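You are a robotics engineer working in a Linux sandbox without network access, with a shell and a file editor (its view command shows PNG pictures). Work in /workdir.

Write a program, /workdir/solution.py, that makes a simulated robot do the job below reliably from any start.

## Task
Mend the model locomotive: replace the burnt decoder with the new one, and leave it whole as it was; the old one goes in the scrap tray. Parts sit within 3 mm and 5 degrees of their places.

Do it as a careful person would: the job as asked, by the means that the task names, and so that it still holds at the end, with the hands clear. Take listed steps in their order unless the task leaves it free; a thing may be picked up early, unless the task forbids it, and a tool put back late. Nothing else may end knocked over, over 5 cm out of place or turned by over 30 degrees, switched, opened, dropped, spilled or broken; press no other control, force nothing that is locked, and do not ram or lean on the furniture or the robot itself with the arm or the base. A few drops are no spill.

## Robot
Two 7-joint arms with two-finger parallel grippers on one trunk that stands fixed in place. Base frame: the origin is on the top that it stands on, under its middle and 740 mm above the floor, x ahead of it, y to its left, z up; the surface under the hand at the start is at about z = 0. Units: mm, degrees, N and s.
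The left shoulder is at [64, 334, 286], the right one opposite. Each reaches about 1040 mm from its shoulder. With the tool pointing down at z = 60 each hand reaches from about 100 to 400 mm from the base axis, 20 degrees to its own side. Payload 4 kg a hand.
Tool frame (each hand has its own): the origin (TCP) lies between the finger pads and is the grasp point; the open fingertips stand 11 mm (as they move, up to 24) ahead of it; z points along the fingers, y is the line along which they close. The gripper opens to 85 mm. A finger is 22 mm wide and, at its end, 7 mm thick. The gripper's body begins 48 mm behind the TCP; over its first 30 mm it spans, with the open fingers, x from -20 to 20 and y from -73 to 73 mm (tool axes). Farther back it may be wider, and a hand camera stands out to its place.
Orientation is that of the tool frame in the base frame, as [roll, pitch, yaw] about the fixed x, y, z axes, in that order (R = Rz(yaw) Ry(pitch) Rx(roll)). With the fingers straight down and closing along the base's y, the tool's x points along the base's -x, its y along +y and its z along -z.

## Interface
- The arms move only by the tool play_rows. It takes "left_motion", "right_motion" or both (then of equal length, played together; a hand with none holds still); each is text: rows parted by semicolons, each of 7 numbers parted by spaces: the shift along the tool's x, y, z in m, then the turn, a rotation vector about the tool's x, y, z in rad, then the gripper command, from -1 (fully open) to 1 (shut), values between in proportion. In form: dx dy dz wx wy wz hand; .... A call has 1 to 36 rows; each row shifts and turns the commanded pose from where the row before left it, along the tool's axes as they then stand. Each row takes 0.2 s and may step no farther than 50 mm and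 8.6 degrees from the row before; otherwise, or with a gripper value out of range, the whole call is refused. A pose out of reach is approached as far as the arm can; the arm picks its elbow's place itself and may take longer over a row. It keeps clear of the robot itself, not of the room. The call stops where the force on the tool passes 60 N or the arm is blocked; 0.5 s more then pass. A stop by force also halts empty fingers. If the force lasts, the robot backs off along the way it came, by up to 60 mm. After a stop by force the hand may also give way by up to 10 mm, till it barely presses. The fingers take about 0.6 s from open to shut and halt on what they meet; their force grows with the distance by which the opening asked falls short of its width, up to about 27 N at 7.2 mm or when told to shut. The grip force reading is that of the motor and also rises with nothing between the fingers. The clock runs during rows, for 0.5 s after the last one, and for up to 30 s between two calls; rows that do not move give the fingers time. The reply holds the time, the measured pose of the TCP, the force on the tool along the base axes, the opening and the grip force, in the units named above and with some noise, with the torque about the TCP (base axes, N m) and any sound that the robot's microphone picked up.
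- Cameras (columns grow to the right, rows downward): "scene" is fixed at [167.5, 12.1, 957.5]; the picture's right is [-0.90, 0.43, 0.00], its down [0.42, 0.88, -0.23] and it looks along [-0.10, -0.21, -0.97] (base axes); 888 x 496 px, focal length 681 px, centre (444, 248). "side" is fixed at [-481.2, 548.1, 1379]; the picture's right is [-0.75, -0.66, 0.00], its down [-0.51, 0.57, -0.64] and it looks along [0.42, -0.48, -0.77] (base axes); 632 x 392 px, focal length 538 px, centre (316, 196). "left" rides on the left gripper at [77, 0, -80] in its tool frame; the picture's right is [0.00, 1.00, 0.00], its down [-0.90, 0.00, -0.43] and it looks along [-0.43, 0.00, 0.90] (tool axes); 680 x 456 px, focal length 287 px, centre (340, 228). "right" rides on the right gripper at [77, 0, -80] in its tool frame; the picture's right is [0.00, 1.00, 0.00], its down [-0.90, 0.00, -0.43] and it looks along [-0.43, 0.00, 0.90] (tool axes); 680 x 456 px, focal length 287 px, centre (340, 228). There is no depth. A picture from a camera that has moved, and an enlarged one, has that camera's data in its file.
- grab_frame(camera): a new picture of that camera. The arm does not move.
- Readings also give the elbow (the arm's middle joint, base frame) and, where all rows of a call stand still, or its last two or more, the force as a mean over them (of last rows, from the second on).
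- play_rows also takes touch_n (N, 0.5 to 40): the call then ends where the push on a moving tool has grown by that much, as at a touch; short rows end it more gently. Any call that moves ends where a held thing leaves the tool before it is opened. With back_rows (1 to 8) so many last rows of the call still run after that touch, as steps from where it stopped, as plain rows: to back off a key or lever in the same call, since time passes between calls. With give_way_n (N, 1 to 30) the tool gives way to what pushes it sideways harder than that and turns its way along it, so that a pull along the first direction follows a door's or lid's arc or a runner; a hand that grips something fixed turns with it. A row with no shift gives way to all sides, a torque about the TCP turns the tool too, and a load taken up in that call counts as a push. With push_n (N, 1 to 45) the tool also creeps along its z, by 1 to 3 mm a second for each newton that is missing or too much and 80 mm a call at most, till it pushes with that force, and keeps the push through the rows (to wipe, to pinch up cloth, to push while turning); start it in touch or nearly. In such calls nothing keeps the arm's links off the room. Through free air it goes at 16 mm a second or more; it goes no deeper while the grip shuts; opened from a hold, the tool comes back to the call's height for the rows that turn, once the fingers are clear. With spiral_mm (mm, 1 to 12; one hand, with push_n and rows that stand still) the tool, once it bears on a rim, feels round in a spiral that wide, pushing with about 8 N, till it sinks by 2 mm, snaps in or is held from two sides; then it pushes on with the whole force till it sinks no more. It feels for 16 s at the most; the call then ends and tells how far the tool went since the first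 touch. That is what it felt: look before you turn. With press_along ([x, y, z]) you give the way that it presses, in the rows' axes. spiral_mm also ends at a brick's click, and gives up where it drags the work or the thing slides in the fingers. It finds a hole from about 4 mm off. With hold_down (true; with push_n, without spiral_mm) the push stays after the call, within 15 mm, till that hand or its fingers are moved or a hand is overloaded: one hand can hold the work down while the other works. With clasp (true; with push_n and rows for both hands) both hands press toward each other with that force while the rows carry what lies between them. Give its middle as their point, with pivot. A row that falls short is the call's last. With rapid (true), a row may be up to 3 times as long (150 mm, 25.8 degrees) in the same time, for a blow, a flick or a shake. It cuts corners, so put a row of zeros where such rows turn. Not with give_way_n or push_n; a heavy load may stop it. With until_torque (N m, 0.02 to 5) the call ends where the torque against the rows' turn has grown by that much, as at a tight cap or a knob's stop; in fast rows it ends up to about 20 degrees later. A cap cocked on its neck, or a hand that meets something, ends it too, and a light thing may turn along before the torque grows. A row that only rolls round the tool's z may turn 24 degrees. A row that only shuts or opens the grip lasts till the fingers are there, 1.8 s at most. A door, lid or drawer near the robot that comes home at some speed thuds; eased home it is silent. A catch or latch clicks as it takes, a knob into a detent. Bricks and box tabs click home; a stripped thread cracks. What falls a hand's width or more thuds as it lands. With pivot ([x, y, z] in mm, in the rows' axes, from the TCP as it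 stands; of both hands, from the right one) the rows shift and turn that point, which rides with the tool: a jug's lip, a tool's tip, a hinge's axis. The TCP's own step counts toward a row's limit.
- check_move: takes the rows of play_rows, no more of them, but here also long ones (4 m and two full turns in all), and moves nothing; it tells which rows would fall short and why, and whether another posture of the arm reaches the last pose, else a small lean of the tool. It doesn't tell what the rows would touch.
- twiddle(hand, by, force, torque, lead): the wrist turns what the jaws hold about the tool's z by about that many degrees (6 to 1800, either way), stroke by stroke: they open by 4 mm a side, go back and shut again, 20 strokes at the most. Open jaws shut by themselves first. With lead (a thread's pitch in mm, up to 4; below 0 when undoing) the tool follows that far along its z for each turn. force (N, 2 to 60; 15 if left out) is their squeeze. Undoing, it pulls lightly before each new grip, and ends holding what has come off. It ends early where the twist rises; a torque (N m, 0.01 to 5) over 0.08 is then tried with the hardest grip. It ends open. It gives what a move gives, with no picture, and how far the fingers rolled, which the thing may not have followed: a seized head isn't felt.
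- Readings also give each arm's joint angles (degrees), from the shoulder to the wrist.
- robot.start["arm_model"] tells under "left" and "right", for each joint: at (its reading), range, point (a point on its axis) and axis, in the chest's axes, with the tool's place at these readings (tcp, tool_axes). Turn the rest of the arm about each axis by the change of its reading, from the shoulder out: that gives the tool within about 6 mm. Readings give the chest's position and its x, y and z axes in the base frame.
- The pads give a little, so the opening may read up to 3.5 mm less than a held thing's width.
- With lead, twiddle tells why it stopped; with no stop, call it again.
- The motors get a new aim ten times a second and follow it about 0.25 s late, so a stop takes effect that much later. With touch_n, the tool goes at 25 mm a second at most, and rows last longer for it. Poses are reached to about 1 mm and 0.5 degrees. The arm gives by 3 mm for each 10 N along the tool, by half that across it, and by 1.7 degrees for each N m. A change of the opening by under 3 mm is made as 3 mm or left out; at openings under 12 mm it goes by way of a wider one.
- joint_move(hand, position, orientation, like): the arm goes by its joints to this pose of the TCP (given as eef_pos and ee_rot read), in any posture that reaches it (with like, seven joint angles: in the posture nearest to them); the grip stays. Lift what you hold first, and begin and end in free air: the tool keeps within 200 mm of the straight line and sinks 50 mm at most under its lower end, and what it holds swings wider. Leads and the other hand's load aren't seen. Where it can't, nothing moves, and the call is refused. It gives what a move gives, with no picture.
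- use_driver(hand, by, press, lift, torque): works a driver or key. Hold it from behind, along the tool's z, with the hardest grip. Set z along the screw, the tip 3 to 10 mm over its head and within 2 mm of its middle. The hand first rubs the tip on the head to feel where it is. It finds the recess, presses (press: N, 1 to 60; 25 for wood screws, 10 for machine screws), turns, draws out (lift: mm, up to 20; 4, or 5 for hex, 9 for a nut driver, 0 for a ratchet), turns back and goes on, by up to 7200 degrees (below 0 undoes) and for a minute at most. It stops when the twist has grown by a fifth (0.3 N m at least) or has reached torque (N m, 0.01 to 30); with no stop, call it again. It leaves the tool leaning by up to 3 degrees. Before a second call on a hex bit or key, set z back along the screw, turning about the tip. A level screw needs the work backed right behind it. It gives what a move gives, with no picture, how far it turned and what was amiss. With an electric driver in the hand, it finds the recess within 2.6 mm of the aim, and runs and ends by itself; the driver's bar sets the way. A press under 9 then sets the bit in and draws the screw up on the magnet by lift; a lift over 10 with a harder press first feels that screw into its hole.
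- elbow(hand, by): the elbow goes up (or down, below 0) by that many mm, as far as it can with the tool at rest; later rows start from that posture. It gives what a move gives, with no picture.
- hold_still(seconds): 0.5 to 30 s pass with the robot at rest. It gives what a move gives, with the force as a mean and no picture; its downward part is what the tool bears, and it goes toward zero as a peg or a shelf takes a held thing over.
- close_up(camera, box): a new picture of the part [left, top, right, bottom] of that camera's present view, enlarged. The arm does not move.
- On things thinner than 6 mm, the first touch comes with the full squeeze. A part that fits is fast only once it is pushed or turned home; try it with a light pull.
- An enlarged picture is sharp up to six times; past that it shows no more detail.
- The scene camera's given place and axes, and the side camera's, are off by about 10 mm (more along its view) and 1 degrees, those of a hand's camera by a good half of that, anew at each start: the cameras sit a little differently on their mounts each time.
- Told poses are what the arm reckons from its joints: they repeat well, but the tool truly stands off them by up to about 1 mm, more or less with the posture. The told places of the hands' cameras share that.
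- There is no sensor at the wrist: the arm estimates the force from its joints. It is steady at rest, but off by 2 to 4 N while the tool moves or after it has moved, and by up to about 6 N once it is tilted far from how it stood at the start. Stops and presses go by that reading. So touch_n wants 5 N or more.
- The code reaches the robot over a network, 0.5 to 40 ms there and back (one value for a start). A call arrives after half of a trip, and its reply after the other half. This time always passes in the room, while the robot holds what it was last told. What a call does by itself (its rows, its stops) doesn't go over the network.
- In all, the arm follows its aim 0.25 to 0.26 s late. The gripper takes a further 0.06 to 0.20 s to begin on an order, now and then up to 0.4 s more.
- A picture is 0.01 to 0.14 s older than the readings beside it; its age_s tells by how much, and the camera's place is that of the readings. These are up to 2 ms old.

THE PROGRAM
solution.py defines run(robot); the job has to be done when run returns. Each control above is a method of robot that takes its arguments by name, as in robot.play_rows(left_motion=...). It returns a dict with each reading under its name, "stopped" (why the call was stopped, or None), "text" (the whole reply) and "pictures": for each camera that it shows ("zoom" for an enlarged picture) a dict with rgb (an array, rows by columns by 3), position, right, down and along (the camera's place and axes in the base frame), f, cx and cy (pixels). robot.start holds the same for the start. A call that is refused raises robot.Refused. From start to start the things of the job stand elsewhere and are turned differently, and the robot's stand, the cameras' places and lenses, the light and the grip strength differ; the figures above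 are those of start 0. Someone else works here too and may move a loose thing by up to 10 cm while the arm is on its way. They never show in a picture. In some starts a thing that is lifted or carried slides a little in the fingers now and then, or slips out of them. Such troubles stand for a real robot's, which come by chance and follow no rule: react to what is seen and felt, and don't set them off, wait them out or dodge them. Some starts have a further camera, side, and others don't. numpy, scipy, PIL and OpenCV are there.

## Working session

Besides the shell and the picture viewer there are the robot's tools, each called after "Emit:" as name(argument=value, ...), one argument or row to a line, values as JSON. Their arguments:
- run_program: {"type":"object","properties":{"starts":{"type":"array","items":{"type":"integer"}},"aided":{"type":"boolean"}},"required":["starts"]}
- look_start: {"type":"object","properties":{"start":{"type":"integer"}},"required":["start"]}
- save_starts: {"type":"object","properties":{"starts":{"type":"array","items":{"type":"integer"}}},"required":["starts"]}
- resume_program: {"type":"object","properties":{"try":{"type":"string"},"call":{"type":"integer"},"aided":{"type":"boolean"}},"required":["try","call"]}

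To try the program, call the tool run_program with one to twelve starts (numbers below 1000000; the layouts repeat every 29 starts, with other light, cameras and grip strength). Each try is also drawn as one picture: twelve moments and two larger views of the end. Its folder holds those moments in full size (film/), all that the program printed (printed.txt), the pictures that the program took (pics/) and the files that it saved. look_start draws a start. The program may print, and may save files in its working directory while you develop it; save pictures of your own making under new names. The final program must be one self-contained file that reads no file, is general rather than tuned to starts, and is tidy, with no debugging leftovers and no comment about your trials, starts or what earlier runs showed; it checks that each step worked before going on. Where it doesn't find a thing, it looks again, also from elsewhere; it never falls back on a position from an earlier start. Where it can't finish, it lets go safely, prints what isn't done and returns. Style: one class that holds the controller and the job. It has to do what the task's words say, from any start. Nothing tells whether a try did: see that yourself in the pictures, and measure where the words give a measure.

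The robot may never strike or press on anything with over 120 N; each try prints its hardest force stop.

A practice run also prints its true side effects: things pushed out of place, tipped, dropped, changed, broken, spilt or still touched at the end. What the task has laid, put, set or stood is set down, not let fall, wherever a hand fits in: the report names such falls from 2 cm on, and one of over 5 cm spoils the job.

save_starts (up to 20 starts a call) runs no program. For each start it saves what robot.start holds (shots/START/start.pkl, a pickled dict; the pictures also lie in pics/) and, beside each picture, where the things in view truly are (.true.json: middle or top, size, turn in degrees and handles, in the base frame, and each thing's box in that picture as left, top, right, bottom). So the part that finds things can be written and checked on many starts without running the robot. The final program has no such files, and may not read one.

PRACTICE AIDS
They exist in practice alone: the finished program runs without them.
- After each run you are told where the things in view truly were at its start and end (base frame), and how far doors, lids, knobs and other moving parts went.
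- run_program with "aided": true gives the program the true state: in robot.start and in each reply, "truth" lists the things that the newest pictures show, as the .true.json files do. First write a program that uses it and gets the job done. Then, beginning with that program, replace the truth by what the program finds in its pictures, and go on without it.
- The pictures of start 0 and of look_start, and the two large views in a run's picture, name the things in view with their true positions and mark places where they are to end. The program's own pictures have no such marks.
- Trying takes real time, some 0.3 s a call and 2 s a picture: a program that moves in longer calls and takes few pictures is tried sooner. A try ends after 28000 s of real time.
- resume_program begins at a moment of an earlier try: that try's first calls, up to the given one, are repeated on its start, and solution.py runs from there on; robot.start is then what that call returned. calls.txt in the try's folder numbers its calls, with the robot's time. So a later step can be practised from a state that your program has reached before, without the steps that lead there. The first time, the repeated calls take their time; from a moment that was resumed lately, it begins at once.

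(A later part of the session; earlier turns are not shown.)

```bash
cd /workdir; wc -l sol.py tail.py; sed -n 1,330p sol.py
```

```text
 1241 sol.py
  104 tail.py
 1345 total
"""Mends the model locomotive: shell off, burnt decoder into the scrap tray, new decoder in, shell on again.

The left arm does the work and finds everything with its hand camera, by fitting box models of the things to the
pictures. Poses are 4 x 4 matrices in the base frame; units are mm, degrees and N.
"""
import re
from functools import cache
from itertools import product
from types import SimpleNamespace as Bag

import cv2
import numpy as np
from numpy.linalg import inv, norm
from scipy.spatial.transform import Rotation

UP = np.array([0., 0., 1.])


# Geometry

def unit(v):
    return v / (norm(v, axis=-1, keepdims=True) + 1e-12)


def wrap(angle):
    return (angle + 180) % 360 - 180


def turn(axes, degrees):
    return Rotation.from_euler(axes, degrees, degrees=True).as_matrix()


def pose(position=(0, 0, 0), rotation=np.eye(3)):
    T = np.eye(4)
    T[:3, :3], T[:3, 3] = rotation, position
    return T


def facing(heading, lean=0):
    """The tool pointing down, its camera side toward heading, and leaning to that side."""
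    return turn('ZYX', [heading, lean, 180])


def apply(T, points):
    return np.asarray(points, float) @ T[:3, :3].T + T[:3, 3]


def raised(T, height):
    return pose(height * UP) @ T


def level(T, height):
    return pose([*T[:2, 3], height], turn('z', np.degrees(np.arctan2(T[1, 0], T[0, 0]))))


def nudged(T, step, axes=np.eye(3)):
    """T shifted (mm) and turned (degrees) about its own origin, along the given axes."""
    rotation = Rotation.from_rotvec(axes @ step[3:], degrees=True).as_matrix()
    return pose(T[:3, 3] + axes @ step[:3], rotation @ T[:3, :3])


def apart(a, b):
    """Distance and angle between two poses."""
    return norm(a[:3, 3] - b[:3, 3]), np.degrees(Rotation.from_matrix(a[:3, :3].T @ b[:3, :3]).magnitude())


def slant(direction):
    """Angle between a unit vector and straight up."""
    return np.degrees(np.arccos(np.clip(direction[2], -1, 1)))


def boxes(*ranges):
    return np.array([np.transpose(r) for r in ranges], float)


def column(x, y, radius, top):
    return [[(x - a * radius, x + a * radius), (y - b * radius, y + b * radius), (0, top)] for a, b in ((1, .4), (.72, .72), (.4, 1))]


def corners(some_boxes):
    return np.array([point for box in some_boxes for point in product(*box.T)])


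def box_distance(some_boxes, points):
    """Distance from each point to the nearest box; below 0 inside."""
    out = abs(points[:, None] - some_boxes.mean(1)) - (some_boxes[:, 1] - some_boxes[:, 0]) / 2
    return (norm(out.clip(0), axis=2) + out.max(2).clip(max=0)).min(1)


def ray_hits(some_boxes, T, eye, rays):
    """How far each ray goes to each of the boxes, whose frame has the pose T; infinite where it misses."""
    ends = (some_boxes - (eye - T[:3, 3]) @ T[:3, :3]) / ((rays @ T[:3, :3])[:, None, None] + 1e-12)
    near, far = ends.min(2).max(2), ends.max(2).min(2)
    return np.where((near <= far) & (near > 0), near, np.inf)


def project(view, T, points):
    """Pixels and depths of points whose frame has the pose T in the camera's."""
    local = apply(T, points)
    depth = np.maximum(local[..., 2], 1)
    return view.centre + view.f * local[..., :2] / depth[..., None], depth


def sample(image, pixels):
    return cv2.remap(image, pixels.astype(np.float32), None, cv2.INTER_LINEAR, borderMode=cv2.BORDER_REPLICATE)


# The things and the hand

def model(parts, mark, stands=((0, 0),), rests=(), creased=()):
    """A thing made of boxes (colour, x range, y range, z range, edge radius; a flat disc has None for it).

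    mark is the part by whose colour it is spotted. stands are the ways in which it may be put down (roll, pitch),
    rests further ways in which it may be found lying. The model lists points along all edges, each with the normals
    of the two faces that meet there.
    """
    solid = boxes(*[part[1:4] for part in parts])
    spacing = max(1, np.ptp(solid[0], axis=0).max() / 30)
    rows = []
    for index, (box, (*_, radius)) in enumerate(zip(solid, parts)):
        middle, size = box.mean(0), box[1] - box[0]
        if radius is None:
            spokes = [turn('z', angle)[:, 0] for angle in range(0, 360, 10)]
            rows += [[*middle + size * (spoke + UP) / 2, *UP, *spoke, 0, index] for spoke in spokes]
            continue
        for axis, a, b in product(range(3), (-1, 1), (-1, 1)):
            along, first, second = np.roll(np.eye(3), -axis, 0) * [[1], [a], [b]]
            length = max(0, size[axis] - 2 * radius - 1)
            count = int(length / spacing) + 1
            for place in length * ((np.arange(count) + .5) / count - .5):
                rows.append([*middle + size * (first + second) / 2 + place * along, *first, *second, radius, index])
    rows = np.array(rows)
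    return Bag(colours=[part[0] for part in parts], boxes=solid, corners=corners(solid), size=np.ptp(corners(solid)), mark=mark, creased=creased,
               discs=[index for index, part in enumerate(parts) if part[4] is None],
               stands=[turn('xy', way) for way in stands], rests=[turn('xy', way) for way in (*stands, *rests)],
               points=rows[:, :3], first=rows[:, 3:6], second=rows[:, 6:9], radius=rows[:, 9:10],
               part=rows[:, 10].astype(int))


# Shell and chassis share one frame: the middle of the deck, x toward the nose. A decoder's x points to its orange end.
DECK = 51
SOCKET = pose([20.1, 0, 13.35])
HOMES = {'shell': pose([-.5, 0, 0]), 'new decoder': SOCKET, 'burnt decoder': SOCKET}
DECODER_PARTS = [('blue', (-14.9, 8), (-8.9, 8.9), (-2.8, 9.9), 0), ('orange', (8, 14.95), (-9, 9), (-2.9, 10.5), 1),
                 ('gold', (-11, 1), (-1.5, 1.5), (-10, -2.8), .5), ('gold', (6.2, 11.6), (-1.5, 1.5), (-10, -2.8), .5)]
DECODER_WAYS = dict(mark=1, stands=[(0, 0), (42, 0), (-42, 0), (90, 0), (-90, 0)], rests=[(180, 0), (0, 90), (0, -90)],
                    creased=('blue', 'orange'))
MODELS = {
    'shell': model([('orange', (-19.5, 65.15), (-19, 19), (0, 37.5), 1.5),
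                    ('orange', (-65.3, -19.5), (-27, 27), (0, 54.6), 1),
                    ('grey', (-65.65, -19.2), (-27.9, 27.9), (54.6, 57), .5),
                    ('grey', (35.2, 41.3), (-3.05, 3.05), (37.5, 50.7), 2),
                    ('grey', (65.15, 65.45), (-12.2, 12.2), (7, 32.8), 0)],
                   mark=0, stands=[(0, 0), (90, 0), (-90, 0), (0, -90)], rests=[(180, 6)]),
    'chassis': model([('green', (-8, 52), (-14, 14), (1.7, 1.9), 0),
                      ('orange', (41, 49), (-4, 4), (1.9, 2.4), None)], mark=0),
    'tray': model([('grey', (-41.3, 41.3), (-36.3, 36.3), (0, 21), 1)], mark=0),
    'new decoder': model(DECODER_PARTS, **DECODER_WAYS),
    'burnt decoder': model(DECODER_PARTS + [('sooty', (-11.8, 5), (-8.4, 8.4), (9.9, 10), None)], **DECODER_WAYS),
}
SOLIDS = {name: thing.boxes for name, thing in MODELS.items()} | {
    'chassis': boxes([(-116, 116), (-38, 38), (-51, -40)], [(-108, 108), (-28, 28), (-40, -36)],
                     [(-116, 116), (-19, 19), (-40, -32)], [(-97, 97), (-18, 18), (-32, -7)],
                     [(-76, 76), (-28, 28), (-32, 0)], [(-8, 52), (-14, 14), (0, 2)], [(5, 34), (-4.5, 4.5), (0, 10)],
                     [(-50, -20), (-11, 11), (0, 22)], [(-20, -9), (-8, 8), (0, 20)],
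                     [(57, 63), (-16, 16), (0, 8)], [(-63, -57), (-24, 24), (0, 8)]),
    'tray': boxes([(-42, 42), (-37, 37), (0, 4)], [(-43, -38), (-38, 38), (0, 22)], [(38, 43), (-38, 38), (0, 22)],
                  [(-43, 43), (-38, -33), (0, 22)], [(-43, 43), (33, 38), (0, 22)]),
    'pad': boxes([(-30, 30), (-22, 22), (0, 12)]),
    'leaflet': boxes([(0, 100), (-212, 212), (0, 297)]),
    'robot': boxes(*column(0, 0, 47, 105), *column(-35, 0, 30, 900), *column(60, -330, 46, 600), *column(60, 330, 46, 340)),
}
LEAFLET_SLOPE = pose(rotation=turn('y', 26.8))

# Where the fingers may take a thing: (spot, how far the tips reach past it, heading, width, cost).
DECODER_HOLDS = [((0, 0, 3.5), 5, 0, 18, 0), ((0, 0, 3.5), 5, 90, 30, 2)]
HOLDS = {'new decoder': DECODER_HOLDS, 'burnt decoder': DECODER_HOLDS,
         'shell': [((3, 0, 19), 15, 0, 38, 0), ((50, 0, 22), 10, 0, 38, 12),
                   ((-42, 0, 42), 10, 0, 55, 10), ((-42.4, 0, 51.5), 7, 90, 46, 12)]}

# What flat things look like from above: patches of (colour, height, x range, y range, weight), and yaws to try.
TEMPLATES = {
    'tray': ([('grey', 14, (-42, 42), (-37, 37), 2.9), ('grey', 14, (-52, 52), (-47, 47), -2.9)], range(0, 180, 3)),
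    'pad': ([('pink', 10, (-30, 30), (-22, 22), 2.1), ('pink', 10, (-40, 40), (-32, 32), -2.1)], range(0, 180, 2)),
    'leaflet': ([('paper', 2, (1, 7), (-210, 210), .6), ('table', 0, (-7, -1), (-210, 210), .6),
                 ('paper', 2, (1, 7), (214, 240), -.1), ('paper', 2, (1, 7), (-240, -214), -.1)], range(-45, 46)),
}

# Colours by their red-blue (a) and green (b) shares, once the picture is balanced on the table.
TABLE_COLOUR = np.array([.29, .337, .374])
COLOURS = {
    'orange': lambda a, b: (a > .19) & (b < .1 * a) & (b > -.55 * a),
    'gold': lambda a, b: (a > .15) & (b > .33 * a) & (b < 2 * a),
    'blue': lambda a, b: (a < -.06) & (b < .02) & (a + 2 * b < -.15) & (b > a),
    'green': lambda a, b: (b > .06) & (b > 2 * abs(a + .02)),
    'pink': lambda a, b: (a > .04) & (b < -.08) & (b < -1.1 * a),
    'grey': lambda a, b: (abs(a + .03) < .032) & (abs(b) < .04),
    'sooty': lambda a, b: (abs(a - .06) < .12) & (abs(b) < .06),
    'paper': lambda a, b: (abs(a - .035) < .04) & (abs(b) < .06),
    'table': lambda a, b: (abs(a + .095) < .033) & (abs(b - .015) < .035),
}
DULL = ('grey', 'sooty')

# The table in front of the robot in cells, and the places from which the left hand overlooks it.
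CELL = 2
GRID = np.stack(np.meshgrid(np.arange(-40, 540, CELL), np.arange(-540, 180, CELL)), -1).astype(float)
OVERLOOKS = [pose(place, facing(heading, lean)) for place, heading, lean in [
    ((200, -150, 400), 180, 0), ((170, -150, 380), 270, 0), ((170, -100, 380), 360, 0), ((130, -130, 330), 200, -10),
    ((200, -270, 300), 250, 0), ((220, 0, 330), 330, -10), ((200, -240, 300), 360, 0)]]
HUB = (180, -140)
RELEASE = 7
RIGHT_REST = pose((330, -450, 460), facing(180))


def finger_length(width):
    """How far the fingertips stand ahead of the TCP at this opening."""
    return .92 * np.sqrt(57.15 ** 2 - (width / 2 - 4.9) ** 2) - 28.6


def finger_boxes(width):
    """What the fingers may hide from the hand camera."""
    half, tip = width / 2, finger_length(width)
    one = boxes([(-11.5, 11.5), (half - .3, half + 7.5), (tip - 38, tip + .5)],
                [(-14, 14), (half + 6, half + 16), (tip - 55, tip - 11)], [(-20, 20), (half, 73), (-80, tip - 37)])
    return np.concatenate([one, np.sort(one * [1, -1, 1], axis=1)])


@cache
def hand_spheres(width):
    """The hand, its camera and the wrist as spheres (x, y, z, radius) in the tool frame."""
    half, tip = width / 2, finger_length(width)
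    finger = [(x, half + y, tip - z, 0) for x, y, z in product(np.linspace(-11, 11, 7), (0, 7.5), (0, 5, 12, 20, 30))]
    finger += [(x, half + y, tip - z, r) for x in (-7, 7) for y, z, r in ((7, 17, 7), (10, 30, 8), (10, 46, 13), (26, 52, 10))]
    finger += [(x, y, z, 14) for x in (-7, 7) for y, z in ((55 + width / 14, -63 - width / 4), (45 + width / 5, -50), (20, -62))]
    body = [(0, 0, z, 50) for z in range(-98, -340, -30)] + [(77, 0, -85, 30), (50, 0, -100, 30), (45, 0, -185, 50)]
    return np.concatenate([finger, np.multiply(finger, [1, -1, 1, 1]), body])


def own_gap(T):
    """How far a hand at that pose is from the robot's trunk and the columns of its arms."""
    spheres = hand_spheres(40)
    return np.min(box_distance(SOLIDS['robot'], apply(T, spheres[:, :3])) - spheres[:, 3])


@cache
def fitting_grasps(name):
    """All ways in which the hand fits round the thing. A grasp's grip is the pose of the thing in the tool frame."""
    grasps = []
    for (spot, depth, heading, width, cost), flip, lean in product(HOLDS[name], (0, 180), range(-180, 180, 10)):
        rotation, spheres = facing(heading + flip, lean), hand_spheres(width + 4)
        tool = pose(spot - rotation[:, 2] * (finger_length(width) - depth), rotation)
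        if np.min(box_distance(SOLIDS[name], apply(tool, spheres[:, :3])) - spheres[:, 3]) > .8:
            grasps.append(Bag(grip=inv(tool), spot=spot, width=width, cost=cost, central=cost < 5))
    return grasps


def tilt_in_hand(grasp):
    return slant(-grasp.grip[:3, 2])


def resting(thing, rotation, spot, floor):
    """The pose of a thing that lies so turned on a floor of that height."""
    return pose([*spot[:2], floor - (thing.corners @ rotation[2]).min()], rotation)


class Mender:
    """The controller and the job. A step that goes wrong raises RuntimeError and is begun again from a fresh look."""

    def __init__(self, robot):
        self.robot = robot
        self.reading = robot.start
        self.aim = {hand: self.tool(hand) for hand in ('left', 'right')}
        self.opening = {'left': 85, 'right': 85}
        self.shoulder = np.array(robot.start['arm_model']['left']['point'][0][:2])
        self.camera_in_tool = inv(self.tool()) @ self.told_camera(robot.start['pictures']['left'])
        self.mount_error = np.zeros(6)
        self.balance = None
        self.overviews = []
        self.places = {'robot': np.eye(4)}
        self.clutter = {}
        self.bare = np.zeros(GRID.shape[:2], np.uint8)
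        self.held = None
        self.last_taken = None
        self.latched = {'shell': True, 'burnt decoder': True, 'new decoder': False}
        self.mishaps = []

    # Moving

    def tool(self, hand='left'):
        return pose(self.reading[hand + '_eef_pos'], turn('xyz', self.reading[hand + '_ee_rot']))

    def width(self):
        return self.reading['left_gripper_width']

    def twist(self, T):
        """The heading, counted from the middle of the left wrist's range, and the heading of that middle."""
        middle = np.degrees(np.arctan2(*(T[:2, 3] - self.shoulder)[::-1])) - 5
        return wrap(np.degrees(np.arctan2(T[1, 1], T[0, 1])) + 90 - middle), middle

    def glide(self, start, goal, step, angle):
        """Poses on the straight way to the goal, turning the way round that the wrist allows."""
        first, last = sum(self.twist(start)), sum(self.twist(goal))
        begin = turn('z', -first) @ start[:3, :3]
        tilt = Rotation.from_matrix(begin.T @ turn('z', -last) @ goal[:3, :3]).as_rotvec(degrees=True)
        count = int(max(apart(start, goal)[0] / step, (abs(last - first) + norm(tilt)) / angle)) + 1
        return [pose(start[:3, 3] + share * (goal - start)[:3, 3], turn('z', first + share * (last - first)) @ begin
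                     @ Rotation.from_rotvec(share * tilt, degrees=True).as_matrix())
                for share in np.arange(1, count + 1) / count]

    def poses(self, way, step, angle, still):
        """A pose for each row along the way, with so many rows at rest at its end."""
        legs = [(a, b) for a, b in zip(way, way[1:]) if max(apart(a, b)) > .01]
        return [T for a, b in legs for T in self.glide(a, b, step, angle)] + [way[-1]] * still

    def rows(self, poses, hand='left'):
        steps = [inv(a) @ b for a, b in zip([self.aim[hand]] + poses, poses)]
        return '; '.join(' '.join('%.7f' % value for value in (
            *step[:3, 3] / 1000, *Rotation.from_matrix(step[:3, :3]).as_rotvec(), 1 - self.opening[hand] / 42.5))
            for step in steps)

    def play(self, poses, hand='left', **options):
        """Takes the hand through the poses. Tells whether a touch that was asked for ended that early."""
        for first in range(0, len(poses), 36):
            batch = poses[first:first + 36]
            self.reading = self.robot.play_rows(**{hand + '_motion': self.rows(batch, hand)}, **options)
            self.aim[hand] = batch[-1]
            text, stopped = self.reading['text'], self.reading['stopped']
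            for sound in re.findall('snap|pop', ' '.join(re.findall('heard.*', text))):
                self.latched[self.last_taken] = sound == 'snap'
            distance, angle = apart(self.tool(hand), batch[-1])
```

```bash
cd /workdir; sed -n 330,760p sol.py
```

```text
            distance, angle = apart(self.tool(hand), batch[-1])
            held_up = 'out of reach' in text or (not options and (distance > 6 or angle > 2.5))
            if stopped or held_up or 'spiral_mm' in options:
                self.aim[hand] = self.tool(hand)
                if 'as much as was asked' in text or 'spiral_mm' in options:
                    return True
                if 'left the tool' not in text:
                    self.mishaps.append(poses[-1])
                raise RuntimeError(stopped or 'the arm fell short of its aim')
        return False

    def move(self, *stops, step=40, angle=8, still=0, hand='left', **options):
        return self.play(self.poses([self.aim[hand], *stops], step, angle, still), hand, **options)

    def settle(self, goal):
        """Brings the tool to a goal close by, in free air, correcting for the friction in the joints."""
        self.move(goal, step=5, angle=2, still=1)
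        for _ in range(3):
            miss = (goal - self.tool())[:3, 3]
            if norm(miss * [1, 1, .5]) < .7:
                break
            self.move(pose(.6 * miss) @ self.aim['left'], still=1)

    def set_jaws(self, opening):
        if opening != self.opening['left']:
            self.opening['left'] = opening
            self.play([self.aim['left']])

    # Keeping clear

    def distance(self, points, skip=()):
        """How far each point is from the table, the known things and the clutter."""
        gaps = [box_distance(SOLIDS[name], apply(inv(place), points)) for name, place in self.places.items() if name not in skip]
        cells = (points[None, :, :2] - GRID[0, 0]) / CELL
        gaps += [np.maximum(sample(gap, cells)[0], points[:, 2] - height) for height, gap in self.clutter.items()]
        return np.min([points[:, 2]] + gaps, axis=0)

    def clearance(self, T, width, skip=()):
        spheres = hand_spheres(width)
        return np.min(self.distance(apply(T, spheres[:, :3]), skip) - spheres[:, 3])

    def in_sight(self, name, place, point, tool):
        """Whether nothing else stands between the camera of a hand at that pose and a point of the thing."""
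        ray = np.linspace(point, (tool @ self.camera_in_tool)[:3, 3], 30)[2:]
        return self.distance(ray[box_distance(SOLIDS[name], apply(inv(place), ray)) > 0], {name}).min() > 3

    def is_clear(self, T, load, margin, sag=0):
        """Whether the hand and its load keep that far from all but the robot, even if the load sags by that share."""
        if not load:
            return self.clearance(T, self.width(), {'robot'}) > margin
        points = apply(T @ load.grip, MODELS[load.name].points[::7])
        points -= sag * min(np.ptp(points[:, 2]), 60) * UP
        return min(self.distance(points, {load.name}).min(), self.clearance(T, load.width, {load.name, 'robot'})) > margin

    def route(self, start, goal, load, detours=(False, True)):
        """Up, across and down to the goal, no higher than it takes to keep clear even if the load sags.

        Where the hand would swing against the robot itself, it goes by way of the hub and makes its turn there.
        """
        for height, detour in product(range(90, 420, 15), detours):
            first, last = (raised(T, max(0, height - T[2, 3])) for T in (start, goal))
            least = min(0, own_gap(first), own_gap(last)) - 1
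            way = [first] + [pose([*HUB, T[2, 3]], T[:3, :3]) for T in (first, last) if detour] + [last]
            if all(self.is_clear(T, load, 12, .5) and own_gap(T) > least for T in [last, first] + self.poses(way, 15, 10, 0)):
                return way + [goal]
        raise RuntimeError('there is no clear way')

    def way(self, *stops, grasp=None):
        """The corners of a way to these poses in turn that the arm can follow, or None.

        An empty hand takes the grasp, if one is given, at the first stop; a load is put down at the next stop.
        """
        if any(abs(self.twist(stop)[0]) > 168 for stop in stops):
            return None
        for detours in ((False, True), (True,)):
            way = [self.aim['left']]
            try:
                for stop, load in zip(stops, [self.held, None] if self.held else [None, grasp, None]):
                    way += self.route(way[-1], stop, load, detours)
                verdict = self.robot.check_move(left_motion=self.rows(self.poses(way, 300, 70, 1)))['text']
            except (RuntimeError, self.robot.Refused):
                break
            if 'every row is in reach' in verdict:
                return way
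            if 'would meet' not in verdict:
                break
        return None

    def travel(self, goal):
        way = self.way(goal) or self.route(self.aim['left'], goal, self.held)
        self.move(*way, step=25 if self.held else 40, angle=6 if self.held else 8, still=2)

    # Pictures

    @staticmethod
    def told_camera(picture):
        return pose(picture['position'], np.transpose([picture[axis] for axis in ('right', 'down', 'along')]))

    def camera(self, view, error=None):
        return view.told @ nudged(np.eye(4), self.mount_error if error is None else error)

    def view(self, picture):
        screens = {'fingers': (self.tool(), finger_boxes(self.width()))}
        if self.held:
            screens[self.held.name] = (self.tool() @ self.held.grip, MODELS[self.held.name].boxes + [[-1], [1]])
        return Bag(rgb=cv2.GaussianBlur(picture['rgb'].astype(np.float32), (0, 0), 1), f=picture['f'],
                   centre=np.array([picture['cx'], picture['cy']]) - .5, size=np.array(picture['rgb'].shape[1::-1]),
                   told=self.told_camera(picture), screens=screens, masks={})

    def look(self, points=None, margin=6):
        """A picture from the left hand, enlarged round the points if some are given."""
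        if points is not None:
            whole = self.view(self.robot.start['pictures']['left'])
            whole.told = self.tool() @ self.camera_in_tool
            pixels, depth = project(whole, inv(self.camera(whole)), points)
            zoom = np.min(whole.size / (np.ptp(pixels, axis=0) + 2 * margin * whole.f / depth.mean()))
            if zoom > 1.05:
                half = whole.size / min(zoom, 5) / 2
                middle = np.clip((pixels.min(0) + pixels.max(0)) / 2, half, whole.size - half)
                box = [int(round(value)) for value in (*middle - half, *middle + half)]
                return self.view(self.robot.close_up(camera='left', box=box)['pictures']['zoom'])
        return self.view(self.robot.grab_frame(camera='left')['pictures']['left'])

    def balance_colours(self, view):
        """Takes the commonest colour on the table near the robot for the table's, and so learns the colour cast."""
        ground = np.insert(GRID[70:300:2, 40:150:2], 2, 0, axis=2)
        colours = sample(view.rgb, project(view, inv(self.camera(view)), ground)[0]).reshape(-1, 3) + 1
        colours /= colours.sum(1, keepdims=True)
        commonest = max(colours[::20], key=lambda colour: np.sum(norm(colours - colour, axis=1) < .012))
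        self.balance = np.float32(TABLE_COLOUR / colours[norm(colours - commonest, axis=1) < .015].mean(0))

    def mask(self, view, colour):
        if colour not in view.masks:
            red, green, blue = np.moveaxis(view.rgb * self.balance, -1, 0)
            total = red + green + blue + 10
            view.masks[colour] = np.float32(COLOURS[colour]((red - blue) / total, (2 * green - red - blue) / total))
        return view.masks[colour]

    def render(self, thing, T, view, pixels):
        """Which part of the thing each pixel shows: -1 for none, -2 where the hand is in the way or the picture ends."""
        camera = self.camera(view)
        eye, rays = camera[:3, 3], np.c_[(pixels - view.centre) / view.f, np.ones(len(pixels))] @ camera[:3, :3].T
        reach = ray_hits(thing.boxes, T, eye, rays)
        for index in thing.discs:
            low, high = thing.boxes[index, :, :2]
            hits = apply(inv(T), eye + rays * reach[:, [index]].clip(max=1e4))[:, :2]
            reach[norm((2 * hits - low - high) / (high - low), axis=1) > 1, index] = np.inf
        part = np.where(np.isfinite(reach.min(1)), reach.argmin(1), -1)
        for name, (place, solid) in view.screens.items():
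            if MODELS.get(name) is not thing:
                part[ray_hits(solid, place, eye, rays).min(1) < reach.min(1)] = -2
        part[np.any((pixels < 3) | (pixels > view.size - 4), axis=1)] = -2
        return part

    def likeness(self, thing, T, views, count=22):
        """Overlap (0 to 1) of the thing's colours at that pose with those in the two views that show it best."""
        scores = []
        for view in views:
            outline = project(view, inv(self.camera(view)) @ T, thing.corners)[0].clip(0, view.size)
            spread = (np.arange(count ** 2)[:, None] * [.7548777, .5698403] % 1 - .5) * 1.4 + .5
            pixels = outline.min(0) + np.ptp(outline, axis=0) * spread
            part = self.render(thing, T, view, pixels)
            shown = np.array(thing.colours + ['', ''])[part]
            both = either = 0
            for colour in set(thing.colours):
                counts = shown == colour if colour in DULL else (part > -2) & ~np.isin(shown, DULL)
                seen = (sample(self.mask(view, colour), pixels[None])[0] > .5) & counts
                weight = 2 if colour in ('orange', 'gold') else 1
                both += weight * np.sum(seen & (shown == colour))
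                either += weight * np.sum(seen | (shown == colour))
            scores.append(both / (either + count / 2))
        return np.mean(sorted(scores)[-2:])

    def climb(self, thing, T, views, steps, axes=np.eye(3)):
        """Improves the likeness by ever smaller steps (mm and degrees) along the axes."""
        best = self.likeness(thing, T, views, 36)
        for scale in (1, .5, .25):
            for _ in range(8):
                before = best
                for step in [sign * scale * row for row in np.diag(steps) if row.any() for sign in (1, -1)]:
                    trial = nudged(T, step, axes)
                    score = self.likeness(thing, trial, views, 36)
                    if score > best + .002:
                        best, T = score, trial
                if best == before:
                    break
        return T

    def match_edges(self, thing, T, view, reach):
        """Pairs the thing's outline, colour borders and creases with the edges in the picture that lie within reach (mm)."""
        local = inv(self.camera(view)) @ T
        sight = inv(local)[:3, 3] - thing.points
        front = [np.sum(normal * sight, 1) > 0 for normal in (thing.first, thing.second)]
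        tangent, corner = np.cross(thing.first, thing.second), thing.first + thing.second
        outward = unit(np.cross(tangent, sight))
        outward *= np.sign(np.sum(outward * corner, 1))[:, None]
        inner, outer = (self.render(thing, T, view, project(view, local, thing.points + s * outward)[0]) for s in (-.7, .7))
        names = np.array(thing.colours + ['', ''])
        own = (inner == thing.part) | ((outer == thing.part) & front[0] & front[1])
        crease = front[0] & front[1] & (inner == outer) & np.isin(names[inner], thing.creased)
        keep = np.flatnonzero(own & (front[0] | front[1]) & (np.minimum(inner, outer) > -2) & (crease | (names[inner] != names[outer])))
        if len(keep) < 5:
            return None
        points = (thing.points + (front[0] ^ front[1])[:, None] * thing.radius * (outward - corner))[keep]
        pixels, depth = project(view, local, points)
        along = unit(project(view, local, points + tangent[keep])[0] - pixels)
        across = along[:, ::-1] * [1, -1]
        across *= np.sign(np.sum(across * (project(view, local, points + outward[keep])[0] - pixels), 1))[:, None]
        scale = np.median(depth) / view.f
        span = int(max(2, reach / scale)) + 5
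        steps = np.arange(-span, span + 1)

        def profile(image):
            lines = pixels[:, None] + steps[:, None] * across[:, None]
            return sum(sample(image, lines + s * along[:, None]) for s in (-2, 0, 2)) / 3

        inside = sum((1. * (names[inner] == colour) - (names[outer] == colour))[keep, None] * profile(self.mask(view, colour))
                     for colour in set(thing.colours))
        border = cv2.filter2D(inside, -1, np.array([[1, 1, 1, 0, 0, 0, -1, -1, -1]]) / 3).clip(0, 1)
        for colour in thing.creased:
            solid = cv2.dilate(profile(self.mask(view, colour)), np.ones((1, 7)))
            border = np.where((crease & (names[inner] == colour))[keep, None], solid, border)
        slope = norm(np.gradient(profile(view.rgb), axis=1), axis=2)
        rows = np.arange(len(keep))
        best = np.argmax(np.sqrt(slope) * border * (1 - .3 * abs(steps) / span) * (abs(steps) <= span - 4), axis=1)
        found = (border[rows, best] > .4) & (slope[rows, best] > 1.5)
        best = best.clip(3, 2 * span - 3)
        for _ in range(2):
            best += np.argmax([slope[rows, best + d] for d in (-1, 0, 1)], axis=0) - 1
        before, peak, after = (slope[rows, best + d] for d in (-1, 0, 1))
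        shift = steps[best] + np.clip((before - after) / (2 * np.minimum(before + after - 2 * peak, -1e-6)), -.5, .5)
        return Bag(view=view, points=points[found], across=across[found], scale=scale, sought=len(keep),
                   pixels=(pixels + shift[:, None] * across)[found]) if found.any() else None

    def fit(self, thing, prior, slack, views, axes=np.eye(3), reaches=(3, 1.5, .8, .5), calibrate=False):
        """Refines a pose on the edges in the views; gives it with the share of the edges that then lie on the model.

        slack is how far the prior may be off, along and about the axes. With calibrate the error in the camera's
        mounting is found along with it.
        """
        free = 12 if calibrate else 6
        slack, x = np.r_[slack, 5, 5, 8, .6, .6, .6][:free], np.r_[np.zeros(6), self.mount_error]
        for reach in reaches:
            matches = [m for m in (self.match_edges(thing, nudged(prior, x[:6], axes), v, reach) for v in views) if m]
            if not matches:
                return prior, 0
            noise = np.concatenate([np.full(len(m.points), np.hypot(.1, .7 * m.scale)) for m in matches])
            weight = np.concatenate([np.full(len(m.points), 50 / max(m.sought, 50)) for m in matches]) / noise ** 2

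            def misses(x):
                T = nudged(prior, x[:6], axes)
                gaps = [project(m.view, inv(self.camera(m.view, x[6:])) @ T, m.points)[0] - m.pixels for m in matches]
                return np.concatenate([m.scale * np.sum(m.across * gap, 1) for m, gap in zip(matches, gaps)])

            for tolerance in (.6, .4, .25, .15):
                miss = misses(x)
                slopes = np.array([(misses(x + d) - miss) / .01 for d in .01 * np.eye(12)[:free]])
                trust = weight / (1 + (miss / (noise + tolerance * reach)) ** 2) ** 2
                x[:free] -= np.linalg.solve(slopes * trust @ slopes.T + np.diag(slack ** -2),
                                            slopes * trust @ miss + x[:free] / slack ** 2)
            self.mount_error = x[6:].copy()
        return nudged(prior, x[:6], axes), np.sum(abs(misses(x)) < 3 * noise) / sum(m.sought for m in matches)

    # Finding things

    def ground_map(self, views, colour, height):
        """For each view and table cell whether that colour shows there at that height; NaN where it can't be seen."""
        layers = []
        for view in views:
            pixels = project(view, inv(self.camera(view)), np.insert(GRID, 2, height, axis=2))[0]
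            visible = np.pad(np.ones(view.size[::-1] - 2, np.float32), 1)
            for place, box in [(place, box) for place, solid in view.screens.values() for box in solid]:
                outline = project(view, inv(self.camera(view)) @ place, corners([box]))[0]
                cv2.fillConvexPoly(visible, cv2.convexHull(np.int32(outline.clip(-5000, 5000))), 0)
            layers.append(np.where(sample(visible, pixels) > .5, sample(self.mask(view, colour), pixels), np.nan))
        return np.array(layers)

    def find_flat(self, name, views):
        """Finds a thing that always stands on the table by its template; tells whether it did."""
        patches, yaws = TEMPLATES[name]
        maps = {}
        for colour, height, *_ in patches:
            layers = self.ground_map(views, colour, height)
            maps[colour] = np.float32((np.nansum(layers, 0) + .004) / (np.isfinite(layers).sum(0) + .01))
        size = int(max(norm(np.abs([xs, ys]).max(1)) for _, _, xs, ys, _ in patches) / CELL) + 2
        offsets = CELL * (np.stack(np.mgrid[-size:size + 1, -size:size + 1][::-1], -1))
        best, place = 0, None
        for yaw in yaws:
            local, score = offsets @ turn('z', yaw)[:2, :2], 0
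            for colour, _, xs, ys, weight in patches:
                depth = np.minimum(local - [xs[0], ys[0]], [xs[1], ys[1]] - local).min(2)
                kernel = np.float32(np.clip(depth / CELL + .5, 0, 1))
                score += weight * cv2.filter2D(maps[colour], -1, kernel / kernel.sum(), borderType=cv2.BORDER_CONSTANT)
            cell = np.unravel_index(np.argmax(score), score.shape)
            if score[cell] > best:
                best, place = score[cell], pose([*GRID[cell], 0], turn('z', yaw))
        if best > .55 and name == 'tray':
            place, best = max((self.fit_tray(place @ pose(rotation=turn('z', yaw)), views) for yaw in (0, 90)), key=lambda f: f[1])
            best += .15
        if best > .55:
            self.places[name] = place @ LEAFLET_SLOPE if name == 'leaflet' else place
        return best > .55

    def fit_tray(self, prior, views):
        place, share = self.fit(MODELS['tray'], prior, [4, 4, .3, .2, .2, 3], views, reaches=(5, 3, 1.5))
        return level(place, 0), share

    def spots(self, name, view):
        """Rays toward the patches in a picture that have the colour and size of the thing's mark."""
        thing, camera = MODELS[name], self.camera(view)
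        size = np.prod(np.ptp(thing.boxes[thing.mark], axis=0).clip(5)) ** (1 / 3) * view.f / camera[2, 3]
        mask = self.mask(view, thing.colours[thing.mark])
        blob = cv2.GaussianBlur(mask, (0, 0), size / 2) - cv2.GaussianBlur(mask, (0, 0), size * 1.2)
        peaks = np.argwhere((blob > .08) & (blob >= cv2.dilate(blob, np.ones((2 * int(size) + 1,) * 2))))
        rays = unit(np.c_[(peaks[:, ::-1] - view.centre) / view.f, np.ones(len(peaks))] @ camera[:3, :3].T)
        wanted = rays[:, 2] < -.4
        lookalikes = {'leaflet'} if name in ('shell', 'chassis') else {'leaflet', *HOMES} - {name}
        for other in lookalikes & set(self.places):
            wanted &= np.isinf(ray_hits(SOLIDS[other] + [[-2], [2]], self.places[other], camera[:3, 3], rays).min(1))
        return rays[wanted]

    def refine(self, thing, T, views):
        stride = thing.size / 12
        T = self.climb(thing, T, views, [stride, stride, stride, 0, 0, 8])
        for _ in range(2):
            T, share = self.fit(thing, T, [4, 4, 4, 3, 3, 6], views, reaches=(stride, stride / 2, .8))
        likeness = self.likeness(thing, T, views, 40)
        return Bag(place=T, share=share, likeness=likeness, score=likeness + share / 3)

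    def search(self, name, views):
        """The pose in which the thing best explains the views, with its likeness.

        Where the edges fit poorly, the other ways of lying on the same spot are tried as well.
        """
        thing, guesses = MODELS[name], []
        marked = thing.boxes[np.equal(thing.colours, thing.colours[thing.mark])]
        mark = np.average(marked.mean(1), axis=0, weights=np.ptp(marked, axis=1).prod(1))
        on_rails = name == 'chassis' or (name == 'shell' and self.latched[name])
        rests, floors = (thing.rests[:1], [DECK]) if on_rails else (thing.rests, [0, 12, DECK])
        for view in views:
            eye = self.camera(view)[:3, 3]
            for ray, rest, floor in product(self.spots(name, view), rests, floors):
                trials = []
                for yaw in range(0, 360, 24):
                    T = resting(thing, turn('z', yaw) @ rest, (0, 0), floor)
                    T[:3, 3] += eye + ray * (apply(T, mark) - eye)[2] / ray[2] - apply(T, mark)
                    trials.append(T)
                T = max(trials, key=lambda T: self.likeness(thing, T, [view], 14))
                if np.all((T[:2, 3] > GRID[0, 0]) & (T[:2, 3] < GRID[-1, -1])):
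                    guesses.append(T)
        guesses = sorted(guesses, key=lambda T: -self.likeness(thing, T, views))[:6]
        if name in self.places:
            guesses.append(self.places[name])
        if not guesses:
            return None, 0
        best = max((self.refine(thing, T, views) for T in guesses), key=lambda fit: fit.score)
        if best.share < .7 and best.likeness > .3:
            middle, heading = (thing.corners.min(0) + thing.corners.max(0)) / 2, level(best.place, 0)[:3, :3]
            others = [pose(apply(best.place, middle), heading @ turn('z', flip) @ rest) @ pose(-middle)
                      for rest, flip in product(rests, (0, 180))]
            best = max([best] + [self.refine(thing, T, views) for T in others], key=lambda fit: fit.score)
        return best.place, best.likeness

    def clear_view(self):
        if not self.held:
            self.set_jaws(54)

    def overlook(self, index):
        self.clear_view()
        self.travel(OVERLOOKS[index])
        self.overviews = self.overviews[-2:] + [self.look()]

    def spot(self, name, views):
        """Looks for a thing in pictures from afar; tells whether it shows."""
        if name in TEMPLATES:
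            return self.find_flat(name, views)
        place, likeness = self.search(name, views)
        if likeness > .3:
            self.places[name] = place
        return likeness > .3

    def hunt(self, name):
        """Looks over the table from one place after another till the thing shows."""
        for index in range(len(OVERLOOKS)):
            self.overlook(index)
            if index >= 2 and self.spot(name, self.overviews):
                return
        raise RuntimeError('the %s is nowhere to be seen' % name)

    def views_of(self, name, heights=(90, 140, 210), margin=20):
        """Pictures of where the thing should be, from two sides."""
        place, views, used = self.places[name], [], []
        points = apply(place, MODELS[name].corners)
        middle = np.r_[points.mean(0)[:2], points[:, 2].max()]
        now = sum(self.twist(self.aim['left']))
        inward = unit(OVERLOOKS[0][:3, 3] - middle) * [1, 1, 0]
        self.clear_view()
        for height, shift, swing in product(heights, (0, 80, 200), (0, 45, -45, 90, -90, 135, -135, 180)):
            T = pose(middle + height * UP + shift * inward, facing(now + swing))
            eye = (T @ self.camera_in_tool)[:3, 3]
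            pixel = apply(inv(T @ self.camera_in_tool), middle)
            if (all(unit(eye - middle) @ other < .9 for other in used) and -.6 < pixel[1] / pixel[2] < .2
                    and abs(pixel[0] / pixel[2]) < .8 and self.strain(T) < .6 and self.clearance(T, 55) > 12
                    and self.in_sight(name, place, middle + 4 * UP, T) and self.way(T)):
                self.travel(T)
                views.append(self.look(points, margin))
                used.append(unit(eye - middle))
                if len(views) == 2:
                    break
        return views or [self.look()]

    def inspect(self, name):
        """Measures where the thing lies now, and looks for it anew if it has gone. Gives the pictures it used."""
        lost = name not in self.places
        for _ in range(5):
            if lost:
                self.hunt(name)
            views, expected = self.views_of(name), self.places[name]
            place, likeness = self.search(name, views)
            lost = likeness < .45
            if not lost:
                self.places[name] = place
                if apart(place, expected)[0] < 20:
                    return views
        raise RuntimeError('the %s could not be made out' % name)

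    def track(self, name):
        """Corrects the place of a thing from a close picture; it must be nearly where it was."""
        thing, prior = MODELS[name], self.places[name]
        views = [self.look(apply(prior, thing.corners))]
        place, share = self.fit(thing, prior, [2, 2, .6, .5, .5, 1.5], views)
```

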